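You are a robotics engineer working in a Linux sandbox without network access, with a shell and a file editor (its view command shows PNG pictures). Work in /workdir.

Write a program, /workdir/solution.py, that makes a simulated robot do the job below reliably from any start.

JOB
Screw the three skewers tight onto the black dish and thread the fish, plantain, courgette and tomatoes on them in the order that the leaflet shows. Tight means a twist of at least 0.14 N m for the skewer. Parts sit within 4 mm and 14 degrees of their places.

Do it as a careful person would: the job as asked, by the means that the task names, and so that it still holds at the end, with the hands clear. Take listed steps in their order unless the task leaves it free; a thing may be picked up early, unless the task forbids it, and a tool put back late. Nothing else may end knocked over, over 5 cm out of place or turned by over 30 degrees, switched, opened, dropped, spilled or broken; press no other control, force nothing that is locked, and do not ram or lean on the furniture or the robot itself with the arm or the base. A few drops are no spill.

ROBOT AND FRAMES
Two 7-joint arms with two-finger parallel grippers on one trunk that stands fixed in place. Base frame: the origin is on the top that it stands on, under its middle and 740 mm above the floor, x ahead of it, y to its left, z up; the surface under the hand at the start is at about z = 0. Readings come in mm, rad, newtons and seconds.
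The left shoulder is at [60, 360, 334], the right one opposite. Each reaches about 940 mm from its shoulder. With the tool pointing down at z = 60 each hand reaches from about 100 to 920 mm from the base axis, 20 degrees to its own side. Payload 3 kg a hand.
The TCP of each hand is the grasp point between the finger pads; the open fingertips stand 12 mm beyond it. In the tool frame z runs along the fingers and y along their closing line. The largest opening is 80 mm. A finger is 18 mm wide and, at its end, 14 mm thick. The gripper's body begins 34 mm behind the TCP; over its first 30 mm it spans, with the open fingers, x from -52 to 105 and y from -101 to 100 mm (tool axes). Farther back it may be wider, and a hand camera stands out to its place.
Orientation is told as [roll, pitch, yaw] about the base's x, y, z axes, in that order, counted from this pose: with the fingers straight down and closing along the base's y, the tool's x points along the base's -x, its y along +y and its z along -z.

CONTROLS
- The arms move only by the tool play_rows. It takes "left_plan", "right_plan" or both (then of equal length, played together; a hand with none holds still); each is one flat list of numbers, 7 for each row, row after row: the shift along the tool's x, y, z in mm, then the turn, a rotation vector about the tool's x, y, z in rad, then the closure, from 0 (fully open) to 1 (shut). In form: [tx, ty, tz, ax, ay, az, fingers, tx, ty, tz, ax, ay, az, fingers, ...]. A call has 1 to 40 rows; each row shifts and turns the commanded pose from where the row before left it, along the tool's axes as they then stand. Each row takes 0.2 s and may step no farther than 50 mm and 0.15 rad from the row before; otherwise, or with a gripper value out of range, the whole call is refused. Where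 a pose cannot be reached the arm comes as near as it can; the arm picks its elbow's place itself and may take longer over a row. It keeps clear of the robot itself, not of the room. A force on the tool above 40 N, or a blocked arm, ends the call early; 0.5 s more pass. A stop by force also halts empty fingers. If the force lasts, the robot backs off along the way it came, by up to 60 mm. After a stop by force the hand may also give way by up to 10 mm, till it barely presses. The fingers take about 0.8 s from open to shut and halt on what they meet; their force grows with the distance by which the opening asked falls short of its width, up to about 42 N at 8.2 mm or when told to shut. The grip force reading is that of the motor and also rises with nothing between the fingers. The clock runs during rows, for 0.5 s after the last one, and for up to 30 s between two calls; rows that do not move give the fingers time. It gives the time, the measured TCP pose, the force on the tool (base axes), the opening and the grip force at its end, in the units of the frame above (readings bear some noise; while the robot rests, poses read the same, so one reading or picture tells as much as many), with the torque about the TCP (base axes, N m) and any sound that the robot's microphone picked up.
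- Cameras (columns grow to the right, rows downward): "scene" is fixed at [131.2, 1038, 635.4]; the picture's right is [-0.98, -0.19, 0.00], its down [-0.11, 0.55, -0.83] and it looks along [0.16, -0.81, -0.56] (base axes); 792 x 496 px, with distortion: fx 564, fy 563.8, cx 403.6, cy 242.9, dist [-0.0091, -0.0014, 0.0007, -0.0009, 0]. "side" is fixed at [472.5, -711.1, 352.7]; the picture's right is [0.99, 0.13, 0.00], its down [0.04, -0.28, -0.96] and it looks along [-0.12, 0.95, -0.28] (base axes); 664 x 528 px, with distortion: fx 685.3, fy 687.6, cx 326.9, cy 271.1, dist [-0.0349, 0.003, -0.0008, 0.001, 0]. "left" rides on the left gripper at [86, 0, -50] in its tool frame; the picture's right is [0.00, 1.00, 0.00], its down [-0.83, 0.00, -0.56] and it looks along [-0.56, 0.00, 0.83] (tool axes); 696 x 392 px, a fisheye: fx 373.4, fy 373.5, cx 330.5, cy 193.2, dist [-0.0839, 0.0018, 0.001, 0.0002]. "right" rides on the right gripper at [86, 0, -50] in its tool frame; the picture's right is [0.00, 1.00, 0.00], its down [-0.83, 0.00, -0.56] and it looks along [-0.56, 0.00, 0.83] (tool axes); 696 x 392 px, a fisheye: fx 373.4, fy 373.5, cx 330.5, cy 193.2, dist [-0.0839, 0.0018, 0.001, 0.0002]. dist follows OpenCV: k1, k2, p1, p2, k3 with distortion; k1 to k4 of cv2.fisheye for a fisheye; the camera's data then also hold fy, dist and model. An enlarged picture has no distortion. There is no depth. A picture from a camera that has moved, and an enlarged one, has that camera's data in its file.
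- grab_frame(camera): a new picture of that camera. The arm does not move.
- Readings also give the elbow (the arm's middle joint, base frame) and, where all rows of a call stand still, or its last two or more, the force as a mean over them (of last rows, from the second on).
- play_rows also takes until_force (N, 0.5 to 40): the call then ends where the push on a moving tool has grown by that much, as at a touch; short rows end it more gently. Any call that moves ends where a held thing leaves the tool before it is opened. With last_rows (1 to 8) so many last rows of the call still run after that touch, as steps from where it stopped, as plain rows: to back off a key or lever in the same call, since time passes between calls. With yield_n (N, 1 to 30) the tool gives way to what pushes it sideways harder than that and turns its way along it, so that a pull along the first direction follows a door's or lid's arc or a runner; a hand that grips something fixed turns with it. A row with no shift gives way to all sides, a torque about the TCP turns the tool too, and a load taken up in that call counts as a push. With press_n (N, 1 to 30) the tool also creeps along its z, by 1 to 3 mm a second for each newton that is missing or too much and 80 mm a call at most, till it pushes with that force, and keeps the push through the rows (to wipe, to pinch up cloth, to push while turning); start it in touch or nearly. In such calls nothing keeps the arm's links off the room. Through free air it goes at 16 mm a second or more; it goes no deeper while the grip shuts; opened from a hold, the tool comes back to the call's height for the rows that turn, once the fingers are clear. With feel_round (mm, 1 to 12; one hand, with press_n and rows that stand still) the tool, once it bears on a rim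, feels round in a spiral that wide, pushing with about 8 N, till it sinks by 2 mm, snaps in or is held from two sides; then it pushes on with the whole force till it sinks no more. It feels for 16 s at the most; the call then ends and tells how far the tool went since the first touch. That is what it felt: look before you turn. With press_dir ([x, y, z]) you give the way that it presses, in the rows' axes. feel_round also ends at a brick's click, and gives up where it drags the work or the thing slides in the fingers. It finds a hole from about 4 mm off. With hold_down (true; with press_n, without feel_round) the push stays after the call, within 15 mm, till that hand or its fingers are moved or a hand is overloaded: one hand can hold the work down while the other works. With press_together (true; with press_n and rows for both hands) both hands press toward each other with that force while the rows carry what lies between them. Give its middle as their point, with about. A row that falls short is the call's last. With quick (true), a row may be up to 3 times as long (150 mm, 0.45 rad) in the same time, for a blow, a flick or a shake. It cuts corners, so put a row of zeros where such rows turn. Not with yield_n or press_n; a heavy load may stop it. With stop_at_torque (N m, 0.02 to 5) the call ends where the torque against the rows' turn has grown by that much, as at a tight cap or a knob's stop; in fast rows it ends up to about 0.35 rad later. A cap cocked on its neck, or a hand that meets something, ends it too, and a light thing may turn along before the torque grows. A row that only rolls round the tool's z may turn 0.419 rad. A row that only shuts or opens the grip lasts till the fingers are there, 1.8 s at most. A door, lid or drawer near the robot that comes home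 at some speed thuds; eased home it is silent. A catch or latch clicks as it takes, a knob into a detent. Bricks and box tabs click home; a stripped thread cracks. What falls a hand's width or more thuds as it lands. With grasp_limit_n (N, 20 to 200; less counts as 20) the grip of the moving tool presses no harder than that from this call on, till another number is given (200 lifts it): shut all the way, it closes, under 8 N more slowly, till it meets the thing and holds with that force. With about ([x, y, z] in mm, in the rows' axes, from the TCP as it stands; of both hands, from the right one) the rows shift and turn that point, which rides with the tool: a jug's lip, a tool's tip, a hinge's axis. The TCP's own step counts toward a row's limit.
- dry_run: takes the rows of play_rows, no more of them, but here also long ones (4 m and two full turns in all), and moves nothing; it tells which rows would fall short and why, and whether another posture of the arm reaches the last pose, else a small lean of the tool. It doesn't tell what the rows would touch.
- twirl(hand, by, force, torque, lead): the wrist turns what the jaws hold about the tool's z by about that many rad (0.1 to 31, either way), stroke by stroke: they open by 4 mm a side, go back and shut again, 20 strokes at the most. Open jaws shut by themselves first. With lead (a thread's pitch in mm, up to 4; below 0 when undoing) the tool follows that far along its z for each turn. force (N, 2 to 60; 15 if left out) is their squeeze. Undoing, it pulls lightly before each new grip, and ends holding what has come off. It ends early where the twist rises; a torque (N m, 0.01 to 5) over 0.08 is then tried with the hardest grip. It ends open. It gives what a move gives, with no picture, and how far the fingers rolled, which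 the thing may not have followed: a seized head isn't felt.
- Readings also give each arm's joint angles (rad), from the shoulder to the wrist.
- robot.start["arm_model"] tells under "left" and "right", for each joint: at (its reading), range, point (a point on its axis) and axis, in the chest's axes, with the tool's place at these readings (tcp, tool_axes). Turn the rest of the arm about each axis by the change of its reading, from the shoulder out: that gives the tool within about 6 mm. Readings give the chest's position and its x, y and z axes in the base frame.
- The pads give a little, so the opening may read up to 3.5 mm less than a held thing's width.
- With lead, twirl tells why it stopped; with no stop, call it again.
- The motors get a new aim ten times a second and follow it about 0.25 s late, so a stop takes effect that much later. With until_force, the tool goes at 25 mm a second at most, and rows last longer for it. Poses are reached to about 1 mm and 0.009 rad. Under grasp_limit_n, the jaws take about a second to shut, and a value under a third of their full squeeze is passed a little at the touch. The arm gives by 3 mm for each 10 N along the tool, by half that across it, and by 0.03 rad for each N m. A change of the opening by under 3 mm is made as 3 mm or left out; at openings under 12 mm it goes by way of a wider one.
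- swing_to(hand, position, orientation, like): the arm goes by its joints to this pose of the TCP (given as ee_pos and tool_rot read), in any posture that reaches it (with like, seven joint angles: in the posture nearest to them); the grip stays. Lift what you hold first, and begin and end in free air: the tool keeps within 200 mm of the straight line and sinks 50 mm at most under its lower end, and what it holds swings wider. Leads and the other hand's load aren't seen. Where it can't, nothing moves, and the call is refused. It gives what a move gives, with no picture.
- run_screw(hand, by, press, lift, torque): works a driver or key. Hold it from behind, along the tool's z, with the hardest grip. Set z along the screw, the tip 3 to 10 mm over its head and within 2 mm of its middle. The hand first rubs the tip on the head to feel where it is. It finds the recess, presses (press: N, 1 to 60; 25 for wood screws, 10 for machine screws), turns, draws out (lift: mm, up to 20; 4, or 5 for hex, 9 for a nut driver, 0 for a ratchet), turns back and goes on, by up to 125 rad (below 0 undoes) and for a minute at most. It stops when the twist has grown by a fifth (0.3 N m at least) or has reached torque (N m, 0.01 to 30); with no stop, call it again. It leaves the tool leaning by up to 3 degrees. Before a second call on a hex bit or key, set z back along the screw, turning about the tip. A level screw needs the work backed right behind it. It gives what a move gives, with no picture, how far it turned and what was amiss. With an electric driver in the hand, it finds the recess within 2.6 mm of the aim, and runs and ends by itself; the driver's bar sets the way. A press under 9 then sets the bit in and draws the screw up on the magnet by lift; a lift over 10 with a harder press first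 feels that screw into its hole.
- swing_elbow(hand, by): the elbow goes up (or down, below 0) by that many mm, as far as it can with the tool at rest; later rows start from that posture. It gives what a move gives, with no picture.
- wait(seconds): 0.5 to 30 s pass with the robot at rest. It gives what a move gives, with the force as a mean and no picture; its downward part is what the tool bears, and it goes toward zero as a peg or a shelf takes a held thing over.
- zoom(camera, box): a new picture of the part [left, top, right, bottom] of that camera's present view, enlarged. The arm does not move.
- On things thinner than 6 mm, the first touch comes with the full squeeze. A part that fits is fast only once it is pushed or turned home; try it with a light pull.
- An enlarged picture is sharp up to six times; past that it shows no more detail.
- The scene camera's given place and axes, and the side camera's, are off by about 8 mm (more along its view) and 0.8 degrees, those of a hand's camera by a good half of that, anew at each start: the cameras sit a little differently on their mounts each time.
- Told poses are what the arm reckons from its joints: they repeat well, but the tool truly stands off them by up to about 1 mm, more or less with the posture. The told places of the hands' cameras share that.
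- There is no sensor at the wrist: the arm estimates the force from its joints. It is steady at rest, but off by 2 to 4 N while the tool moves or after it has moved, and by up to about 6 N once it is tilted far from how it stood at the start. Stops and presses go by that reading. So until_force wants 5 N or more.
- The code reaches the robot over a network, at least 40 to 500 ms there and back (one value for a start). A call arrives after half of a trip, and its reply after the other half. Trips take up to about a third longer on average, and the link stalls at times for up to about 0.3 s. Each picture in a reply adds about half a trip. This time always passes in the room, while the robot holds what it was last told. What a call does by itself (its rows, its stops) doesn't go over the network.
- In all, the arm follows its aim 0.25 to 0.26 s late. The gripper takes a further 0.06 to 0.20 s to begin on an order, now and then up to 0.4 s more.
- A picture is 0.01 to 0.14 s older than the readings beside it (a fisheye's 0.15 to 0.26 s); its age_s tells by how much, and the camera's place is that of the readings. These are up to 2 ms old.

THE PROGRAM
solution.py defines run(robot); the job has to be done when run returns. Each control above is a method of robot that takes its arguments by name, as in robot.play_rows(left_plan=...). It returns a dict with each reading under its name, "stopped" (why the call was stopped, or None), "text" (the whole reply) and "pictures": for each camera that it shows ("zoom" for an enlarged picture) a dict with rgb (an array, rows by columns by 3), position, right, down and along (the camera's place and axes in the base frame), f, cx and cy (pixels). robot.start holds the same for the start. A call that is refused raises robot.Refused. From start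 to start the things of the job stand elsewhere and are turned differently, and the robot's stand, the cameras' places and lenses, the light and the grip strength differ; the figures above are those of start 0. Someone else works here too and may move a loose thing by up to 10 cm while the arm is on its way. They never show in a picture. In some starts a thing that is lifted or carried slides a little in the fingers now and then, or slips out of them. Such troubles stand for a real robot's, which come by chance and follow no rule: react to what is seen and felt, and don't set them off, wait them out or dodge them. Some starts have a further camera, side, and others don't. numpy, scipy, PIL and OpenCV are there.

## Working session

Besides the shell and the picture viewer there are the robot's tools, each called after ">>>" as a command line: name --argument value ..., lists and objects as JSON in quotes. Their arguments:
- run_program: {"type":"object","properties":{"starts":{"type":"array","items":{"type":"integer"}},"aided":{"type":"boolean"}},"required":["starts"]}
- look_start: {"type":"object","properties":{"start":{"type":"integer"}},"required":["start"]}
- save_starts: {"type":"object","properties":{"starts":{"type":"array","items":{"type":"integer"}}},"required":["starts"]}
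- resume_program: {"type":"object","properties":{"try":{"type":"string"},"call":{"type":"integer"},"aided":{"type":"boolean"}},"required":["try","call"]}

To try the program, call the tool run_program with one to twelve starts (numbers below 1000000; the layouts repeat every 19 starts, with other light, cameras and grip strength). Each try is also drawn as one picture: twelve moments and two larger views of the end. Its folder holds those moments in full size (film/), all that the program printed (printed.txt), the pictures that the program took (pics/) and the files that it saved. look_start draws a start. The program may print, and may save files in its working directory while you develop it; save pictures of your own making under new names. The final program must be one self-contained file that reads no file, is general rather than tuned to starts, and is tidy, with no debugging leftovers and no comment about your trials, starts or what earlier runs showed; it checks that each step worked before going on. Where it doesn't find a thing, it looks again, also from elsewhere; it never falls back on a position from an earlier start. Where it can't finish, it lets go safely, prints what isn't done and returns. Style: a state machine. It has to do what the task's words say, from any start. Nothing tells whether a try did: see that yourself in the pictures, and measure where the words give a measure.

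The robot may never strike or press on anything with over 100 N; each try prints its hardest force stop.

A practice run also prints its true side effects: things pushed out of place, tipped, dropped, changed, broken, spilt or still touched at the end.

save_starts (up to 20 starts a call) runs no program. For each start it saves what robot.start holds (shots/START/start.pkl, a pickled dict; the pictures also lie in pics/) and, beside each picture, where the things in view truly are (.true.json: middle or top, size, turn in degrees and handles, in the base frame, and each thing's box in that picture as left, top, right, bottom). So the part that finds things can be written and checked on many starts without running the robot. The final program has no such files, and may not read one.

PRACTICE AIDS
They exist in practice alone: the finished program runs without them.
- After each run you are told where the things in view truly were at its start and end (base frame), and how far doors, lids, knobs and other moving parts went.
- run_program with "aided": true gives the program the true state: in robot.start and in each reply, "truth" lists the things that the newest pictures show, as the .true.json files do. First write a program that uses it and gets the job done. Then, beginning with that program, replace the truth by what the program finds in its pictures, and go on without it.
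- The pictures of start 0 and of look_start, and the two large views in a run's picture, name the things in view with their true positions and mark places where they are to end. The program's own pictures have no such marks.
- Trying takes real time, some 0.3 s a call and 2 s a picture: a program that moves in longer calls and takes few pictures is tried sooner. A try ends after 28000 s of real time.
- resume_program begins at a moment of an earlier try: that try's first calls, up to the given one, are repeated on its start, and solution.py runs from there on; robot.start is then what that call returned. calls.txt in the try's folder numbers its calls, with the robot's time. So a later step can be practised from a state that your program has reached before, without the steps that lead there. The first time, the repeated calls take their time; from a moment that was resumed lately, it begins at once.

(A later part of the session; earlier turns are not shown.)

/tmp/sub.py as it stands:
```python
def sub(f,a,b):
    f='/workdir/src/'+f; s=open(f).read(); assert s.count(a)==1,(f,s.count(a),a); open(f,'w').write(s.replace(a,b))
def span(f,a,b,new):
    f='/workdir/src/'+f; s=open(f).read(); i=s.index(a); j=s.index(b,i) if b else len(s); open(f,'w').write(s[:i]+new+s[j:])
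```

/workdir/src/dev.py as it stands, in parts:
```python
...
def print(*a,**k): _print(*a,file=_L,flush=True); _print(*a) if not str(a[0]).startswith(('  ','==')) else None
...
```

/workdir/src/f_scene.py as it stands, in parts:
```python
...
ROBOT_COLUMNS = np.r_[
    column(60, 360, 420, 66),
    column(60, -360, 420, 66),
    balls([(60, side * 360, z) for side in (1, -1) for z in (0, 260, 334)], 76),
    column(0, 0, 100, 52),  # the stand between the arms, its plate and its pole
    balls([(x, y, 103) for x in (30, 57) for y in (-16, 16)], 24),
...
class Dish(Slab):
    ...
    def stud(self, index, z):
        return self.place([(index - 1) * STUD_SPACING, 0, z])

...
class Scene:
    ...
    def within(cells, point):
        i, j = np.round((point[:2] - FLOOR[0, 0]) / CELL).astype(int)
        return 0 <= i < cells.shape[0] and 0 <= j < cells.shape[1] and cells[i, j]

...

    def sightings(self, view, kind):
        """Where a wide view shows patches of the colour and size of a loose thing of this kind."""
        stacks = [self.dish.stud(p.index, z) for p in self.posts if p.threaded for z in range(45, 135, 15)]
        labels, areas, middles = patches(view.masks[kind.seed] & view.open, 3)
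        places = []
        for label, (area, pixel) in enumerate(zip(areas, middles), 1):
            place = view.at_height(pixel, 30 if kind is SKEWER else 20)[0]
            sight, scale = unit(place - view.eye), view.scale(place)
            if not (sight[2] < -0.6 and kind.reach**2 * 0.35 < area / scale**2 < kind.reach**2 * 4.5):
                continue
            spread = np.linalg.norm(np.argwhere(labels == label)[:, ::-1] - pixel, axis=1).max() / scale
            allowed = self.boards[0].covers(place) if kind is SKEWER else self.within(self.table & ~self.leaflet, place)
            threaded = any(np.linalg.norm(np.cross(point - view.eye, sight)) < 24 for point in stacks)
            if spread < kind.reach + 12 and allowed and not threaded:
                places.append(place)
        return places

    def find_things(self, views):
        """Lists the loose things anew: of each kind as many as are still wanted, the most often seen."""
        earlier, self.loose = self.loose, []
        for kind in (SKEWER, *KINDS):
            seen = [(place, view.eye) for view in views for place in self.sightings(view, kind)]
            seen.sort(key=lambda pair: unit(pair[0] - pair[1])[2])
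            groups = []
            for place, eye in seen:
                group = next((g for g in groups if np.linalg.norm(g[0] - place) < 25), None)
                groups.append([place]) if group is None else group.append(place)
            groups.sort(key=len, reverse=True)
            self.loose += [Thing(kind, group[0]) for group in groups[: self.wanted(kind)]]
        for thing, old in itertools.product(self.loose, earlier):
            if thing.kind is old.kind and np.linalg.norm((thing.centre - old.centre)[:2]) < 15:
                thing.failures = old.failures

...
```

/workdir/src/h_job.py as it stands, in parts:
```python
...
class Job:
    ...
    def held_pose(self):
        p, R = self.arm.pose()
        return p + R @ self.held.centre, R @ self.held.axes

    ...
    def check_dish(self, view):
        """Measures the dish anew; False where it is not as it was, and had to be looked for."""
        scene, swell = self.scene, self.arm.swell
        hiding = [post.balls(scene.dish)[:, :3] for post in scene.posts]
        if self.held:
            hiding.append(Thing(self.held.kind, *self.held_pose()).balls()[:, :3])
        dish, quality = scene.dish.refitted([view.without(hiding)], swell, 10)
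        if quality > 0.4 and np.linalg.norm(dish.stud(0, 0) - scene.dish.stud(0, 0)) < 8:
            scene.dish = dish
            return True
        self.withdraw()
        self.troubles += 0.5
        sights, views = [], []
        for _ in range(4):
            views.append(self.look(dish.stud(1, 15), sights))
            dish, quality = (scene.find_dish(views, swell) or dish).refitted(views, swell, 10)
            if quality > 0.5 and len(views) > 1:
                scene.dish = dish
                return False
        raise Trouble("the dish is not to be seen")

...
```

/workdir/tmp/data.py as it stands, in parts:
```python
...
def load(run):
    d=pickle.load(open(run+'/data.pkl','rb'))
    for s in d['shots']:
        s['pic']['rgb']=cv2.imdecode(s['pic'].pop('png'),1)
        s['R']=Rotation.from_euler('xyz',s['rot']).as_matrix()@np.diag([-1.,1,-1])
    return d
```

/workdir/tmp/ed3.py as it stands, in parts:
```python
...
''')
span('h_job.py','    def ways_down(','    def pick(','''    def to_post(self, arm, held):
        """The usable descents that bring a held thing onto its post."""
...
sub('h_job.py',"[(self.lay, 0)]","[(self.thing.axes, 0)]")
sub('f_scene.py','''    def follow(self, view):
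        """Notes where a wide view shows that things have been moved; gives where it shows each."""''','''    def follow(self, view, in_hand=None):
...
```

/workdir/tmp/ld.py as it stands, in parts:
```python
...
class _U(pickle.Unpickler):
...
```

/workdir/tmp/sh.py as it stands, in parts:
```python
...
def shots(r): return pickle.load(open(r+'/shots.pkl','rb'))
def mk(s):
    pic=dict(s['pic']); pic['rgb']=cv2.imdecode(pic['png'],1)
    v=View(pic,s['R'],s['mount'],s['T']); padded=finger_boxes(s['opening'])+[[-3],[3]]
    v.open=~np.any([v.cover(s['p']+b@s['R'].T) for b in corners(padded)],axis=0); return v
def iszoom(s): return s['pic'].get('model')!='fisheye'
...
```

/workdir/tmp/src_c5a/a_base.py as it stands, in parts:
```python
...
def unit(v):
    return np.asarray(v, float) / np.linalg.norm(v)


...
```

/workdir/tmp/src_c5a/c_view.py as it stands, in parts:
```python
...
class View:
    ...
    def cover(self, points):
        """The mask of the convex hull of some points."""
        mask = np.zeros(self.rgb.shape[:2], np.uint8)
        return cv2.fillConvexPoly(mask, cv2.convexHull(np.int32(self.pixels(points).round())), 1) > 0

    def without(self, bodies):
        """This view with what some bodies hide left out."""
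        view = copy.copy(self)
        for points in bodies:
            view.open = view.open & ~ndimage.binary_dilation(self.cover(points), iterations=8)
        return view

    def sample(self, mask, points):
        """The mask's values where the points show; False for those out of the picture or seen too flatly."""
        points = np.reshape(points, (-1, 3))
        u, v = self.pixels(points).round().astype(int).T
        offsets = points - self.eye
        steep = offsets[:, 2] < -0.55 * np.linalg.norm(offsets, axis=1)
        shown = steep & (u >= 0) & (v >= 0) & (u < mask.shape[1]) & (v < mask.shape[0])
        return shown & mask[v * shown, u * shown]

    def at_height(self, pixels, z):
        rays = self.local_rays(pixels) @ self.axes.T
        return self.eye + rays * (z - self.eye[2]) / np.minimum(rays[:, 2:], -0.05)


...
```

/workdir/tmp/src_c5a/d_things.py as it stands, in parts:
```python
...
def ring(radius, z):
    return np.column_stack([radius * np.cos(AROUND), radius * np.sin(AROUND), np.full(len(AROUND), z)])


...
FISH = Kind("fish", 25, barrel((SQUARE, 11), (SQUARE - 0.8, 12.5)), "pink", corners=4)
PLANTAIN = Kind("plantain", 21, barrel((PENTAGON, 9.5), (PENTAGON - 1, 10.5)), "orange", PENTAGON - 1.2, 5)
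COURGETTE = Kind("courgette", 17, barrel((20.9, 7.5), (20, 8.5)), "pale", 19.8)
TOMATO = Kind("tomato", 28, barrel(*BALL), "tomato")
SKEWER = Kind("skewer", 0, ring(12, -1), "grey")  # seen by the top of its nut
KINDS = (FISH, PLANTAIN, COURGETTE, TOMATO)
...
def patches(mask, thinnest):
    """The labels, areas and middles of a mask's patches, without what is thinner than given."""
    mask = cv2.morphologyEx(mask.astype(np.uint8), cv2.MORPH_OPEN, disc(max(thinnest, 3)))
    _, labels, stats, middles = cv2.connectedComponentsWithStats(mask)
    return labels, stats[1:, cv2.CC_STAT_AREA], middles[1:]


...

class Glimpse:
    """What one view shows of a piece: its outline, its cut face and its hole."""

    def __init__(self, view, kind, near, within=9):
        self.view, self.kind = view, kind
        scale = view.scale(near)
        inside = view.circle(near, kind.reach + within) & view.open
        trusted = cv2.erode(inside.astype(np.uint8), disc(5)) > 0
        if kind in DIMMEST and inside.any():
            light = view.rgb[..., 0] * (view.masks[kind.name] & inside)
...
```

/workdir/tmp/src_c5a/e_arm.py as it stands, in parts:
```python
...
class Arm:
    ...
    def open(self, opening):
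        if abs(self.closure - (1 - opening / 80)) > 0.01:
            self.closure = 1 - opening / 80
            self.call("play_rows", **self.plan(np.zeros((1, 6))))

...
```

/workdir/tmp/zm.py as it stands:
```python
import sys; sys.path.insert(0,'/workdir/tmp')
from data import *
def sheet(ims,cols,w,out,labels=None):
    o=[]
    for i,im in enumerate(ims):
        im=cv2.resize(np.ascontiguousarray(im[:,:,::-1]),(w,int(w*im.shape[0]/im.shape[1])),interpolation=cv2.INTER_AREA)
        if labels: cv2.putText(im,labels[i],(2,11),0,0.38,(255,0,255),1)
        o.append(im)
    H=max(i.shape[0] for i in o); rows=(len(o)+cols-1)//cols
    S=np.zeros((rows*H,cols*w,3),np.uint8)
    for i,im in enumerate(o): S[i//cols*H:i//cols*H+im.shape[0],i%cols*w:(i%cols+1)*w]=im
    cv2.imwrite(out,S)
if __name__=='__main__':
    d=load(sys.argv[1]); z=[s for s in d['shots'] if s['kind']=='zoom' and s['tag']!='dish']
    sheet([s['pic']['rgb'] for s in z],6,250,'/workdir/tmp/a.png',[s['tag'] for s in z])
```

```bash
cd /workdir && grep -l "left the tool" runs/*/log.txt; for f in $(grep -l "left the tool" runs/*/log.txt); do echo $f; grep -B6 -A2 "left the tool" $f | grep -v "^   [a-z]* [a-z]* \[" | cut -c1-220 | head -30; done | head -120
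```

```text
runs/017_start0/log.txt
runs/022_start21/log.txt
runs/023_start21/log.txt
runs/025_start3/log.txt
runs/033_start25/log.txt
runs/033_start28/log.txt
runs/017_start0/log.txt
== #72 t=106 cpu=5 pick left ('skewer', array([ 321., -182.,   30.]), 1)
   #78 play_rows {'until_force': 8} [321.2, -182.2, 133.3] F [-0.1, 0.5, 0.7] Tz 0.13 op 25.8 0.1  
   #79 play_rows {'grasp_limit_n': 200} [321.1, -182.3, 133.3] F [0.1, -0.2, 0.5] Tz 0.07 op 4.9 42.0  
== #81 t=123 cpu=5 carry left ('skewer', array([ 321., -182.,   30.]), 1)
   #82 swing_to {} [370.5, -75.4, 337.3] F [0.9, 0.1, 0.2] Tz -0.06 op 0.0 32.0 stopped (left hand): the held thing left the tool; the commanded pose is now the measured one heard: thud
carry: stopped (left hand): the held thing left the tool; the commanded pose is now the measured one
== #82 t=126 cpu=5 recover left ('skewer', array([ 321., -182.,   30.]), 1)
== #84 t=128 cpu=5 survey left ('skewer', array([ 321., -182.,   30.]), 1)
runs/022_start21/log.txt
   #585 play_rows {} [484.6, -374.3, 27.8] F [-1.7, -0.3, -0.3] Tz 0.15 op 28.8 15.9 stopped in row 2 (right hand): the held thing left the tool; the commanded pose is now the measured one 
runs/023_start21/log.txt
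   #580 play_rows {} [484.6, -374.2, 27.9] F [-1.6, -0.3, -0.3] Tz 0.15 op 28.8 15.5 stopped in row 1 (right hand): the held thing left the tool; the commanded pose is now the measured one 
   #590 play_rows {} [484.6, -374.2, 27.8] F [-1.7, -0.4, -0.5] Tz 0.16 op 27.4 16.8 stopped in row 1 (right hand): the held thing left the tool; the commanded pose is now the measured one 
runs/025_start3/log.txt
   #20 play_rows {} [521.8, -142.5, 17.2] F [-1.0, -1.2, 0.5] Tz 0.23 op 30.7 18.6 stopped in row 1 (left hand): the held thing left the tool; the commanded pose is now the measured one 
   #56 play_rows {} [521.6, -142.6, 16.8] F [-1.1, -1.1, 0.4] Tz 0.23 op 30.8 17.8 stopped in row 1 (left hand): the held thing left the tool; the commanded pose is now the measured one 
runs/033_start25/log.txt
== #796 t=1359 cpu=43 align right ('fish', array([464., -28.,  13.]), 0)
   dish [292.09 -84.81   3.08] d [ 0.45  0.11 -0.  ] q 0.76
   slide -6.9 grip 30.6 16.0 err [-0.   0.   2.9] tilt 0 yaw 168.0
== #798 t=1360 cpu=43 set_down right ('fish', array([464., -28.,  13.]), 0)
   #801 play_rows {'until_force': 6} [463.5, -28.6, 50.8] F [1.4, -1.0, -0.5] Tz 0.08 op 19.0 0.1 stopped in row 4 (right hand): the held thing left the tool; the commanded pose is now the measured one 
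== #804 t=1371 cpu=44 locate right ('fish', array([464., -29.,  45.]), 0)
   fit 2 [462.7 -28.   13.4] tilt 4 yaw 142 q 0.87 || err [-1.3 -0.   0.4] tilt 0 yaw 52.0
--
== #1440 t=2377 cpu=84 align right ('fish', array([464., -27.,  13.]), 0)
   dish [292.   -84.83   3.08] d [-0.22  0.01 -0.  ] q 0.75
   slide -6.2 grip 30.9 16.7 err [ 0.5 -0.   0.4] tilt 0 yaw 176.0
== #1442 t=2378 cpu=84 set_down right ('fish', array([464., -27.,  13.]), 0)
   #1444 play_rows {} [464.2, -27.3, 213.1] F [1.6, -1.1, 0.4] Tz 0.01 op 7.1 0.1 stopped in row 1 (right hand): the held thing left the tool; the commanded pose is now the measured one heard: thud
set_down: stopped in row 1 (right hand): the held thing left the tool; the commanded pose is now the measured one
== #1444 t=2383 cpu=84 recover right ('fish', array([464., -27.,  13.]), 0)
== #1447 t=2386 cpu=84 survey right ('fish', array([464., -27.,  13.]), 0)
--
   #1512 play_rows {'until_force': 8} [458.8, -153.1, 25.7] F [-1.8, 0.1, 1.9] Tz -0.09 op 52.0 0.1  
   #1513 play_rows {'grasp_limit_n': 20} [458.8, -153.0, 25.6] F [-1.9, 0.0, 1.8] Tz -0.09 op 30.6 15.9  
== #1515 t=2488 cpu=97 carry left ('fish', array([ 456., -153.,   17.]), 0)
   no descent
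== #1515 t=2488 cpu=97 set_down left ('fish', array([ 456., -153.,   17.]), 0)
   #1517 swing_to {} [347.2, 282.5, 398.7] F [-1.4, 0.5, 0.3] Tz -0.14 op 14.3 0.0 stopped (left hand): the held thing left the tool; the commanded pose is now the measured one heard: thud
set_down: stopped (left hand): the held thing left the tool; the commanded pose is now the measured one
== #1517 t=2492 cpu=97 recover left ('fish', array([ 456., -153.,   17.]), 0)
== #1519 t=2495 cpu=97 survey left ('fish', array([ 456., -153.,   17.]), 0)
runs/033_start28/log.txt
== #262 t=454 cpu=16 pick right ('skewer', array([ 370., -327.,   30.]), 0)
   #268 play_rows {'until_force': 8} [370.0, -326.6, 132.2] F [-0.9, 0.0, -2.2] Tz 0.04 op 26.0 0.1  
   #269 play_rows {'grasp_limit_n': 200} [370.0, -326.7, 132.2] F [-1.0, 0.1, -2.3] Tz 0.01 op 5.0 35.3  
== #271 t=470 cpu=17 carry right ('skewer', array([ 370., -327.,   30.]), 0)
   #272 swing_to {} [376.6, -313.8, 331.1] F [-0.4, 0.7, -1.4] Tz -0.01 op 0.0 26.9 stopped (right hand): the held thing left the tool; the commanded pose is now the measured one heard: thud
carry: stopped (right hand): the held thing left the tool; the commanded pose is now the measured one
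== #272 t=472 cpu=17 recover right ('skewer', array([ 370., -327.,   30.]), 0)
== #274 t=474 cpu=17 survey right ('skewer', array([ 370., -327.,   30.]), 0)
```

```bash
cd /workdir && cat tmp/t21.py; cat tmp/sub.py; cat tmp/plan.py; cat tmp/t13.py; ls tmp/*.py | tr '\n' ' '; cat tmp/sh.py
```

```text
from sh import *
ims=[];lab=[]
for r in sorted(glob.glob('/workdir/runs/034_*')):
    Z=[s for s in shots(r) if s['state']=='lying' and iszoom(s)]
    for s in Z[::3]: ims.append(mk(s).rgb); lab.append('%s %d'%(r[-2:],s['n']))
sheet(ims,5,340,'/workdir/tmp/a.png',lab)
def sub(f,a,b):
    f='/workdir/src/'+f; s=open(f).read(); assert s.count(a)==1,(f,s.count(a),a); open(f,'w').write(s.replace(a,b))
def span(f,a,b,new):
    f='/workdir/src/'+f; s=open(f).read(); i=s.index(a); j=s.index(b,i) if b else len(s); open(f,'w').write(s[:i]+new+s[j:])
# offline planner check over saved scenes: python plan.py [layouts]
from ld import *
import time,os
from t2 import views as dviews
N={'fish':FISH,'plan':PLANTAIN,'cour':COURGETTE,'cher':TOMATO,'skew':SKEWER}
class Rb: pass
def from_data(r):
    d=dviews(r); n=int(r.split('start')[1]); rb=Rb(); rb.start=pickle.load(open('/workdir/shots/%d/start.pkl'%(n%19),'rb')); j=Job(rb); j.robot=None
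    for a in j.arms: a.robot=None; a.reading={k:v for k,v in a.reading.items() if k!='pictures'}
    def mk2(s):
        v=View(s['pic'],s['R'],s['mount'],s['T']); padded=finger_boxes(80)+[[-3],[3]]
        v.open=~np.any([v.cover(s['p']+b@s['R'].T) for b in corners(padded)],axis=0); return v
    V=[mk2(s) for s in d['shots'] if s['tag']=='survey']; sc=j.scene; sc.map_table(V); sc.dish=sc.find_dish(V)
    for t in d['truth']:
        if t['size'][0]>60: continue
        k=N[t['name'][:4]]; c=np.array(t['centre'],float); A=turn('z',np.radians(t['yaw']))
        S=[s for s in d['shots'] if s['kind']=='zoom' and s['tag']==t['name']+' %d %d'%tuple(t['centre'][:2])]
        if k is SKEWER: c[2]=30.5; A=np.eye(3)
        elif t['tilt']>3:
            G=[g for g in (Glimpse(mk2(s),k,c) for s in S) if g.found]
            if len(G)>1: c,A,_=resting_pose(G,c)
            else: print('no fit',t)
        sc.loose.append(Thing(k,c,A))
    return j
def get(n):
    f='/workdir/tmp/lay/%d.pkl'%n
    return _U(open(f,'rb')).load() if os.path.exists(f) else None
from ld import _U
class _P(pickle.Pickler):
    def persistent_id(s,o):
        if isinstance(o,Kind): return ('kind',o.name)
def check(n,j):
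    sc=j.scene; out=[]; t0=time.time()
    def first(g): return next(iter(g),None)
    while True:
        st=j.choose_offline()
        if st is None: break
        if st=='stuck': out.append('STUCK'); break
        th,post=j.thing,j.post; tag=''
        for it in range(4):
            g=first(j.good_grasps())
            if g is None: tag+='X'; break
            j.arm=g.arm; d=first(j.to_post(g.arm,g.held))
            if d: break
            d=first(j.to_stand(g.arm,g.held)); tag+="s" if d else "a"; d=d or first(j.to_table(g.arm,g.held)); A=d.R@g.held.axes; th.centre=d.p+d.R@g.held.centre
            if A[2,2]>0.7: A=from_rotvec(np.cross(A[:,2],UP)/max(1e-9,np.linalg.norm(np.cross(A[:,2],UP)))*np.arccos(min(1,A[2,2])))@A; th.centre[2]=th.kind.height/2
            th.axes=A
        else: tag+='X'
        out.append(th.kind.name[0]+j.arm.side[0].upper()+tag+(str(th.centre[:2].round()) if 'X' in tag else ''))
        if 'X' in tag: th.failures+=3; continue
        sc.loose.remove(th)
        if th.kind is SKEWER:
            post.has_skewer=post.screwed=post.tight=True
            for w in (rod_grasps,nut_grasps):
                L=list(j.with_either_arm(lambda arm:w(arm,sc.dish,post),post)); out[-1]+='%d'%min(9,len(L)) if L else 'NONE'
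        else: post.threaded+=1
    print(n,' '.join(out),'%.0fs'%(time.time()-t0),flush=True)
def choose_offline(s):
    s.use=lambda arm:setattr(s,'arm',arm); r=s.choose()
    return None if r==s.finish else 'stuck' if s.thing.failures>5 else 1
Job.choose_offline=choose_offline
if __name__=='__main__':
    os.makedirs('lay',exist_ok=True)
    if sys.argv[1]=='make':
        for r in sorted(glob.glob('/workdir/runs/01[45]_*')):
            os.chdir('/workdir'); r=r[9:]; _P(open('/workdir/tmp/lay/%d.pkl'%(int(r.split('start')[1])%19),'wb')).dump(from_data(r))
    else:
        for n in (range(19) if sys.argv[1]=='all' else map(int,sys.argv[1:])):
            j=get(n)
            if j: check(n,j)
from plan import *
from collections import Counter
j=get(int(sys.argv[1])); c=np.array(list(map(float,sys.argv[2:4]))); th=j.thing=min(j.scene.loose,key=lambda t:np.linalg.norm(t.centre[:2]-c)); print(th.centre,th.axes[:,2])
j.scene.loose=[th]
for p in j.scene.posts: p.has_skewer=p.screwed=True; p.threaded=3
j.post=j.scene.posts[0]; O=j.scene.obstacles(th)
for arm in j.arms:
    G=list(grasps(arm,th)); W=[why(d,O) for d in G]; print(arm.side,Counter(re.sub(r'end \S+ (box \d+).*',r'\1',w) if w.startswith('end') else w.split(' ')[0] for w in W))
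    print([(ang(d.R),any(j.to_post(arm,d.held)),any(j.to_stand(arm,d.held))) for d,w in zip(G,W) if w=='OK'][:5])
tmp/col.py tmp/collect.py tmp/data.py tmp/dishfit.py tmp/e1.py tmp/e2.py tmp/e3.py tmp/e4.py tmp/e5.py tmp/e6.py tmp/ed1.py tmp/ed2.py tmp/ed3.py tmp/geo.py tmp/ld.py tmp/mont.py tmp/plan.py tmp/sh.py tmp/sub.py tmp/summ.py tmp/t1.py tmp/t10.py tmp/t11.py tmp/t12.py tmp/t13.py tmp/t14.py tmp/t15.py tmp/t16.py tmp/t17.py tmp/t18.py tmp/t19.py tmp/t2.py tmp/t20.py tmp/t21.py tmp/t3.py tmp/t4.py tmp/t5.py tmp/t6.py tmp/t7.py tmp/t8.py tmp/t9.py tmp/top.py tmp/zm.py import sys; sys.path.insert(0,'/workdir/tmp'); sys.path.insert(0,'/workdir/src')
from zm import sheet
from h_job import *
import pickle,glob
np.set_printoptions(suppress=True,precision=2,linewidth=200)
KN={k.name:k for k in (*KINDS,SKEWER)}
def shots(r): return pickle.load(open(r+'/shots.pkl','rb'))
def mk(s):
    pic=dict(s['pic']); pic['rgb']=cv2.imdecode(pic['png'],1)
    v=View(pic,s['R'],s['mount'],s['T']); padded=finger_boxes(s['opening'])+[[-3],[3]]
    v.open=~np.any([v.cover(s['p']+b@s['R'].T) for b in corners(padded)],axis=0); return v
def iszoom(s): return s['pic'].get('model')!='fisheye'
def draw(g,c,A):
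    im=g.view.rgb.copy(); im[~g.view.open]//=2; k=max(1,int(g.view.scale(c)/2.5))
    for o,col in((g.outline,(255,0,255)),(g.face,(0,255,255))):
        if o:
            for u in o.pixels: cv2.circle(im,tuple(int(a) for a in u),k,col,-1)
    if g.hole is not None: cv2.circle(im,tuple(int(a) for a in g.view.pixels(g.view.eye+g.hole*100)[0]),2*k,(0,255,255),-1)
    cv2.polylines(im,[cv2.convexHull(np.int32(g.view.pixels(g.kind.body@A.T+c)))],True,(255,255,0),max(1,k-1))
    return im
if __name__=='__main__':
    # sh.py cols width run:state[:zoom|frame] or run:n0-n1 ...
    ims=[];lab=[]
    for a in sys.argv[3:]:
        r,sel,*k=a.split(':')
        for s in shots(glob.glob('/workdir/runs/'+r)[0]):
            ok=s['state']==sel if sel[0].isalpha() else int(sel.split('-')[0])<=s['n']<=int(sel.split('-')[-1])
            if ok and (not k or iszoom(s)==(k[0]=='zoom')): ims.append(mk(s).rgb); lab.append('%s #%d %s'%(r,s['n'],s['state']))
    sheet(ims[:36],int(sys.argv[1]),int(sys.argv[2]),'/workdir/tmp/a.png',lab)
```

```bash
cd /workdir/tmp && export OMP_NUM_THREADS=1 && cat > t22.py <<'E'
from sh import *
ims=[];lab=[]
for r in sorted(glob.glob('/workdir/runs/034_*')):
    S=shots(r); last=max(s['n'] for s in S if s['state'] in('pick',))
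    V=[s for s in S if s['state']=='survey' and s['n']>last]
    print(r,len(V))
    for s in V[int(sys.argv[1])::4][:2]:
        v=mk(s); im=v.rgb.copy(); m=patches(v.masks['grey'],3)[0]>0; im[m]=(255,0,255); im[patches(v.masks['grey'],7)[0]>0]=(0,255,255); im[~v.open]//=2
        ims.append(im); lab.append('%s %d'%(r[-2:],s['n']))
sheet(ims,3,600,'/workdir/tmp/a.png',lab)
E
python t22.py 2
```

```text
/workdir/runs/034_start29 8
/workdir/runs/034_start31 8
/workdir/runs/034_start33 8
/workdir/runs/034_start34 8
/workdir/runs/034_start35 8
```

View /workdir/tmp/a.png

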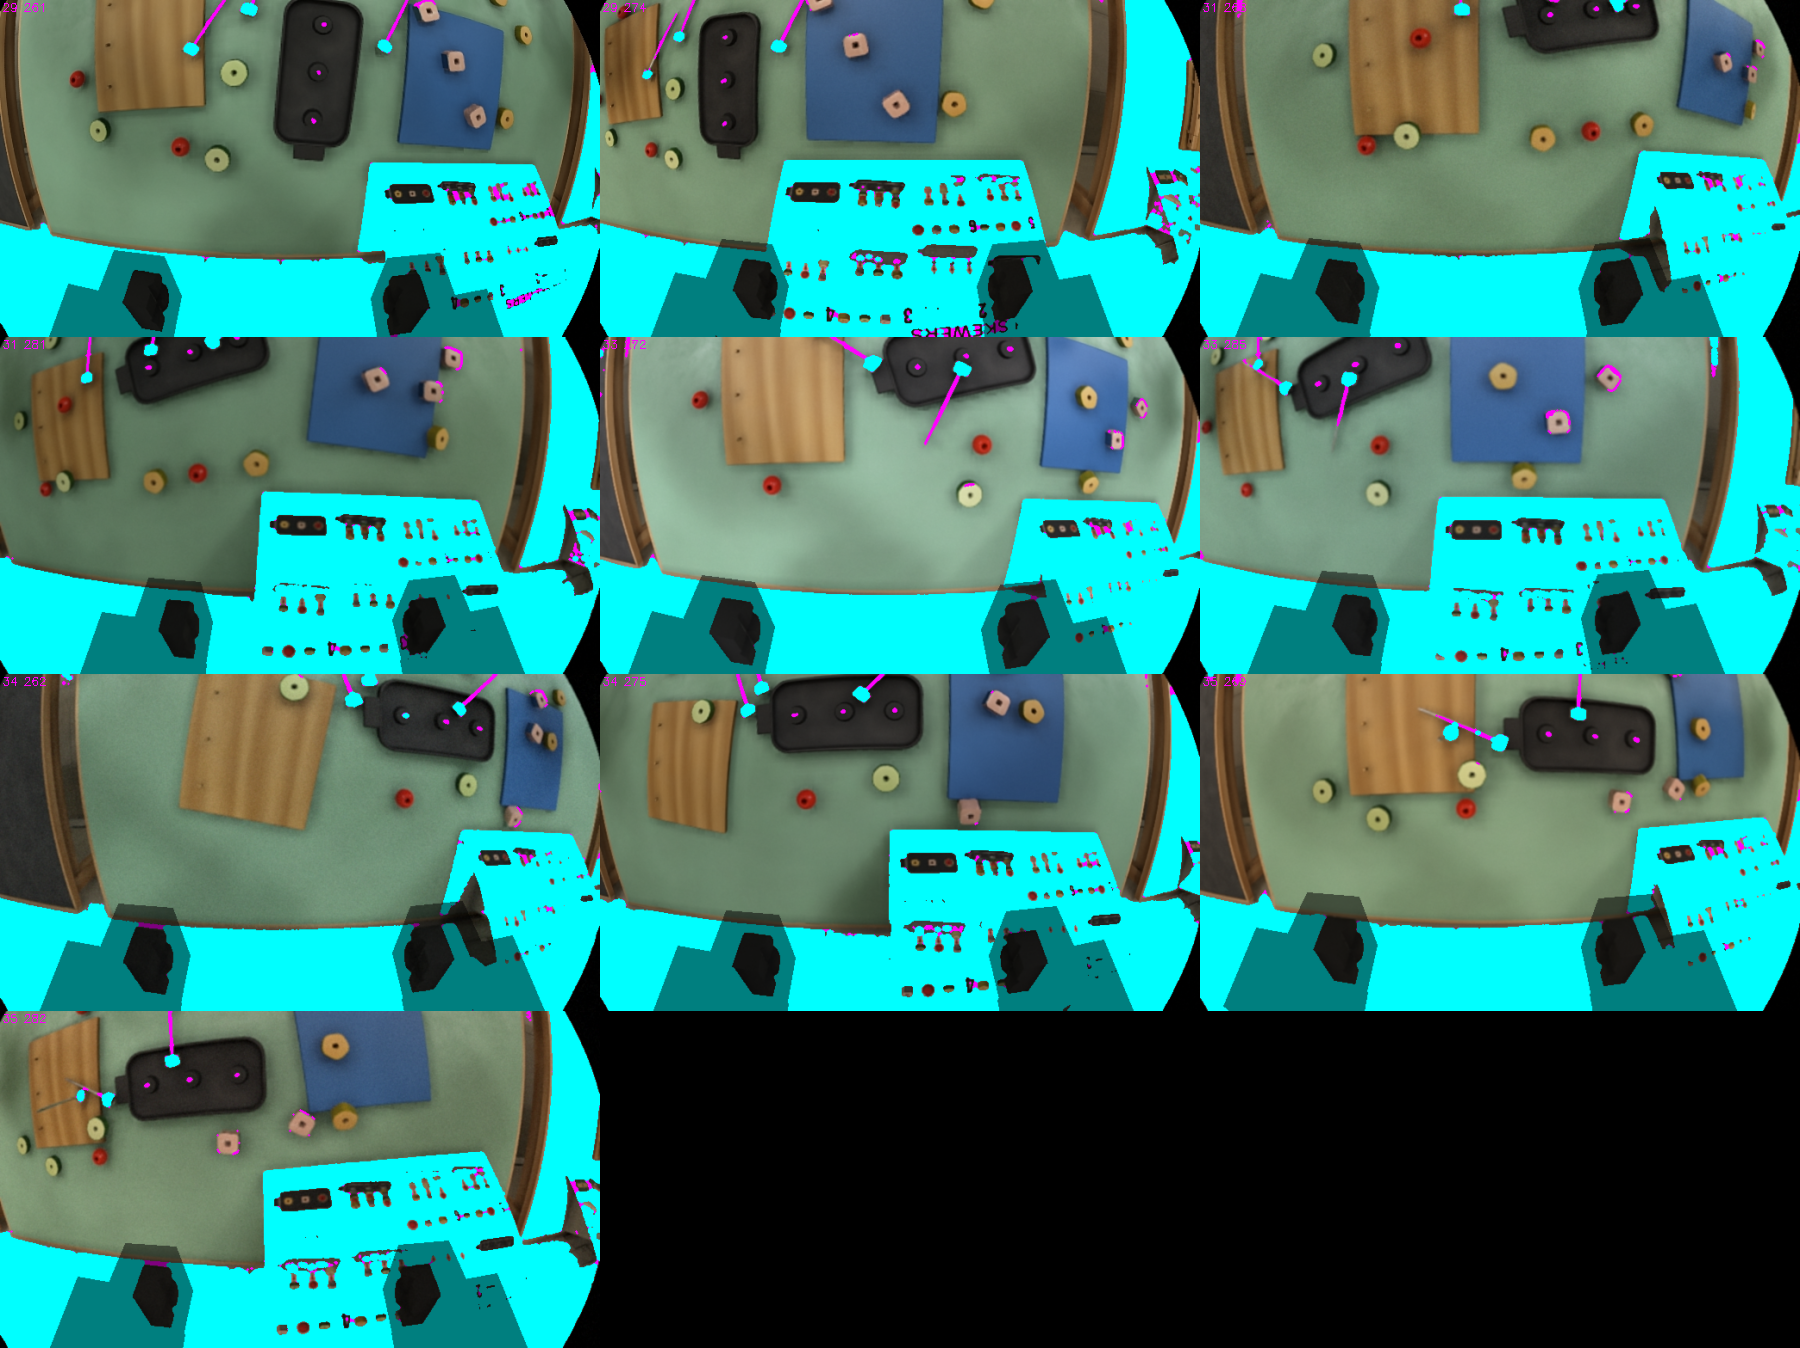

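```bash
cd /workdir && cp -r src tmp/src_ctx5
cd tmp && export OMP_NUM_THREADS=1 && cat > ed.py <<'E'
from sub import *
sub('d_things.py','''class Glimpse:
''','''def lumps(patch, scale, reach):
    """The middles of the things of this reach that a patch can be, where up to three may touch."""
    labels, areas, _ = patches(ndimage.binary_fill_holes(patch), 9 * scale)
    for label, area in enumerate(areas / (reach * scale) ** 2, 1):
        pixels = np.float32(np.argwhere(labels == label)[:, ::-1])
        for count in (n for n in (1, 2, 3) if 0.35 + 0.5 * (n > 1) < area / n < 4.5):
            rounds = cv2.TERM_CRITERIA_MAX_ITER, 20, 0
            _, nearest, middles = cv2.kmeans(pixels, count, None, rounds, 3, cv2.KMEANS_PP_CENTERS)
            if np.linalg.norm(pixels - middles[nearest[:, 0]], axis=1).max() < (reach + 7) * scale:
                yield from middles
                break


class Glimpse:
''')
span('f_scene.py','    def sightings(','    def find_things','''    def sightings(self, view, kind):
        """Where a wide view shows patches of the colour and size of a loose thing of this kind."""
        if kind is SKEWER:
            taken = [self.dish.stud(post.index, z) for post in self.posts if post.has_skewer for z in (25, 35)]
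        else:
            taken = [self.dish.stud(post.index, z) for post in self.posts if post.threaded for z in range(45, 135, 15)]
        if kind is PLANTAIN:
            view = view.without([self.boards[0].balls()], 3)
        labels, _, middles = patches(view.masks[kind.seed] & view.open, 3)
        places = []
        for label, (box, middle) in enumerate(zip(ndimage.find_objects(labels), middles), 1):
            scale = view.scale(view.at_height(middle, 20)[0])
            for pixel in lumps(np.pad(labels[box] == label, 1), scale, kind.reach):
                place = view.at_height(pixel + [box[1].start - 1, box[0].start - 1], 20 + 5 * (kind is SKEWER))[0]
                sight = unit(place - view.eye)
                on_post = any(np.linalg.norm(np.cross(point - view.eye, sight)) < kind.reach + 2 for point in taken)
                on_robot = (np.linalg.norm(ROBOT_COLUMNS[:, :3] - place, axis=1) < ROBOT_COLUMNS[:, 3]).any()
                if sight[2] < -0.6 and self.within(self.table & ~self.leaflet, place) and not (on_post or on_robot):
                    places.append(place)
        return places

''')
span('c_view.py','    def without(','    def sample','''    def without(self, bodies, margin=8):
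        """This view with what some bodies, each given as balls, hide left out."""
        view = copy.copy(self)
        for balls in bodies:
            points = balls[:, None, :3] + balls[:, 3, None, None] * np.r_[np.eye(3), -np.eye(3)]
            view.open = view.open & ~ndimage.binary_dilation(self.cover(points), iterations=margin)
        return view

''')
sub('h_job.py','post.balls(scene.dish)[:, :3] for','post.balls(scene.dish) for')
sub('h_job.py','*self.held_pose()).balls()[:, :3])','*self.held_pose()).balls())')
E
python ed.py && cat > t23.py <<'E'
# sightings against the truth in all wide shots of some runs
from ld import *
from ld import _U
from sh import mk,shots,iszoom,sheet
from collections import Counter
import time
N={'fish':FISH,'plan':PLANTAIN,'cour':COURGETTE,'cher':TOMATO,'skew':SKEWER}
C=Counter(); ims=[];lab=[]
for r in [x for a in sys.argv[1:] for x in sorted(glob.glob('/workdir/runs/'+a))]:
    st=sorted(glob.glob(r+'/st_*_locate.pkl'))
    if not st or not os.path.exists(r+'/shots.pkl'): continue
    sc=_U(open(st[0],'rb')).load().scene; S=shots(r); mount={s['hand']:s['mount'] for s in S}
    for s in [s for s in S if not iszoom(s) and s['truth'] and s['state'] in('survey','locate','lying')][::int(os.environ.get('K',3))]:
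        s['mount']=mount[s['hand']]; v=mk(s); T=[t for t in s['truth'] if t['name'][:4] in N and (t['size'][0]<60 or t['name']=='skewer')]
        for p in sc.posts:
            on=[t for t in T if np.linalg.norm(np.array(t['centre'][:2])-sc.dish.stud(p.index,0)[:2])<8 and t['centre'][2]>40]
            p.has_skewer=any(t['name']=='skewer' for t in on); p.threaded=sum(t['name']!='skewer' for t in on); T=[t for t in T if t not in on]
        for k in (SKEWER,*KINDS):
            P=sc.sightings(v,k); U=[t for t in T if N[t['name'][:4]] is k]
            def d(p,t):
                x=np.linalg.norm((p-t['centre'])[:2]); return abs(x-63) if k is SKEWER and t['tilt']>45 else x
            def crop(p,tag):
                u=v.pixels(p)[0].astype(int); im=cv2.copyMakeBorder(v.rgb,60,60,60,60,0)[u[1]:u[1]+120,u[0]:u[0]+120]; ims.append(im); lab.append('%s %s %s#%d'%(tag,k.name[:2],r[-2:].strip('t'),s['n']))
            for p in P:
                ok=any(d(p,t)<18 for t in U); C[k.name,'ok' if ok else 'FALSE']+=1
                if not ok: crop(p,'F')
            for t in U:
                c=np.array(t['centre'],float)
                if k is SKEWER:
                    if t['tilt']>45: continue
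                    c[2]-=54
                if unit(c-v.eye)[2]<-0.7 and v.sample(v.open,c+ring(22,0)).all() and not any(d(p,t)<18 for p in P): C[k.name,'MISS']+=1; crop(c,'M')
print(sorted(C.items()))
if ims: sheet(ims[::len(ims)//60+1],10,170,'/workdir/tmp/a.png',lab[::len(ims)//60+1])
E
time python t23.py '032_*' '033_*' '034_*'
```

```text
Traceback (most recent call last):
  File "/workdir/tmp/t23.py", line 11, in <module>
    if not st or not os.path.exists(r+'/shots.pkl'): continue
                     ^^
NameError: name 'os' is not defined. Did you forget to import 'os'?

real	0m0.393s
user	0m0.312s
sys	0m0.063s
```

View /workdir/tmp/a.png

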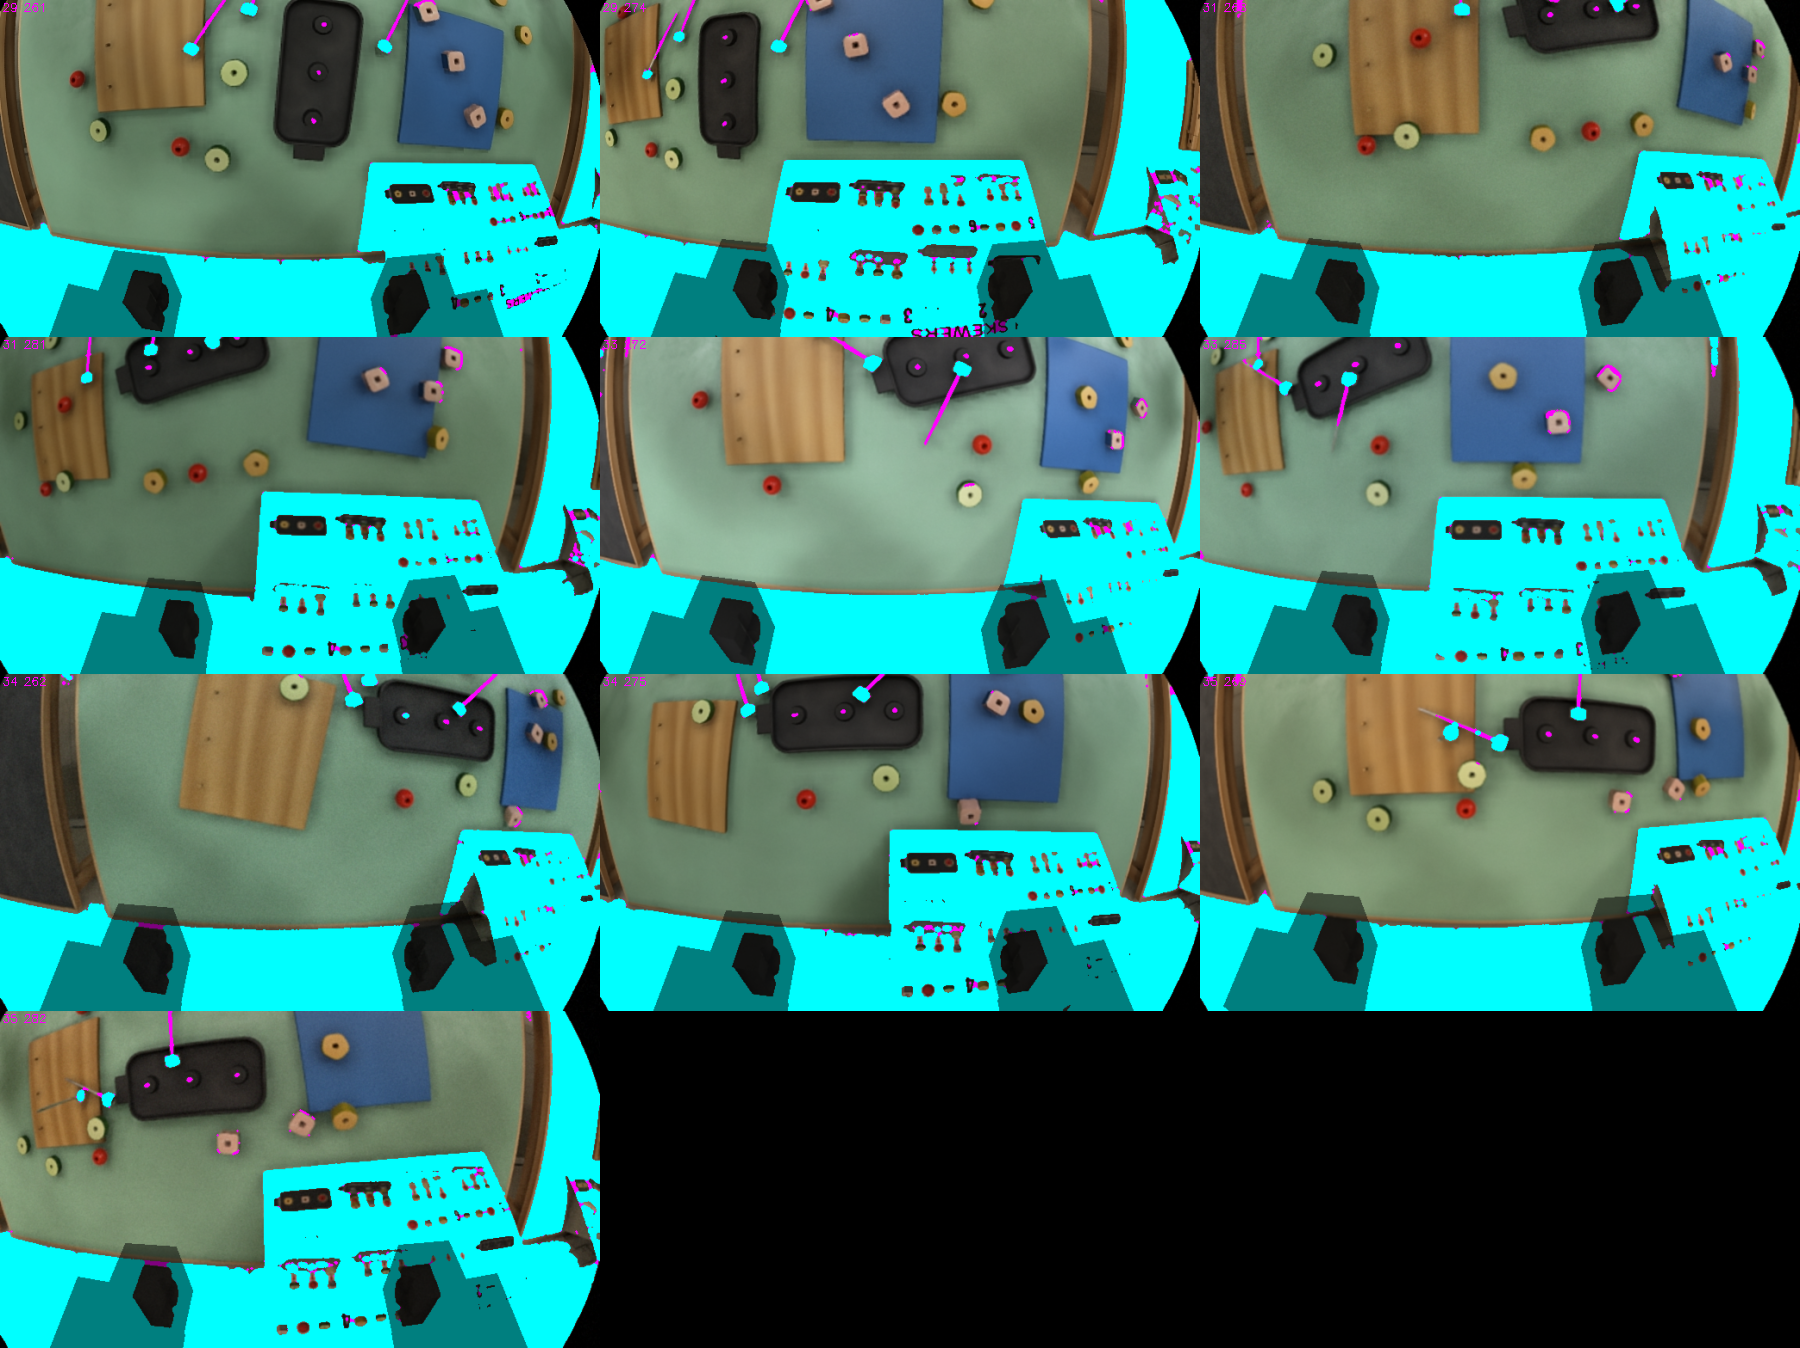

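```bash
cd /workdir/tmp && export OMP_NUM_THREADS=1 && sed -i 's/^import time$/import time,os/' t23.py && time python t23.py '032_*' '033_*' '034_*'
```

```text
[(('courgette', 'ok'), 569), (('fish', 'FALSE'), 217), (('fish', 'MISS'), 2), (('fish', 'ok'), 515), (('plantain', 'FALSE'), 20), (('plantain', 'MISS'), 2), (('plantain', 'ok'), 493), (('skewer', 'FALSE'), 267), (('skewer', 'ok'), 398), (('tomato', 'FALSE'), 6), (('tomato', 'MISS'), 2), (('tomato', 'ok'), 608)]
real	0m26.843s
user	0m28.191s
sys	0m6.363s
```

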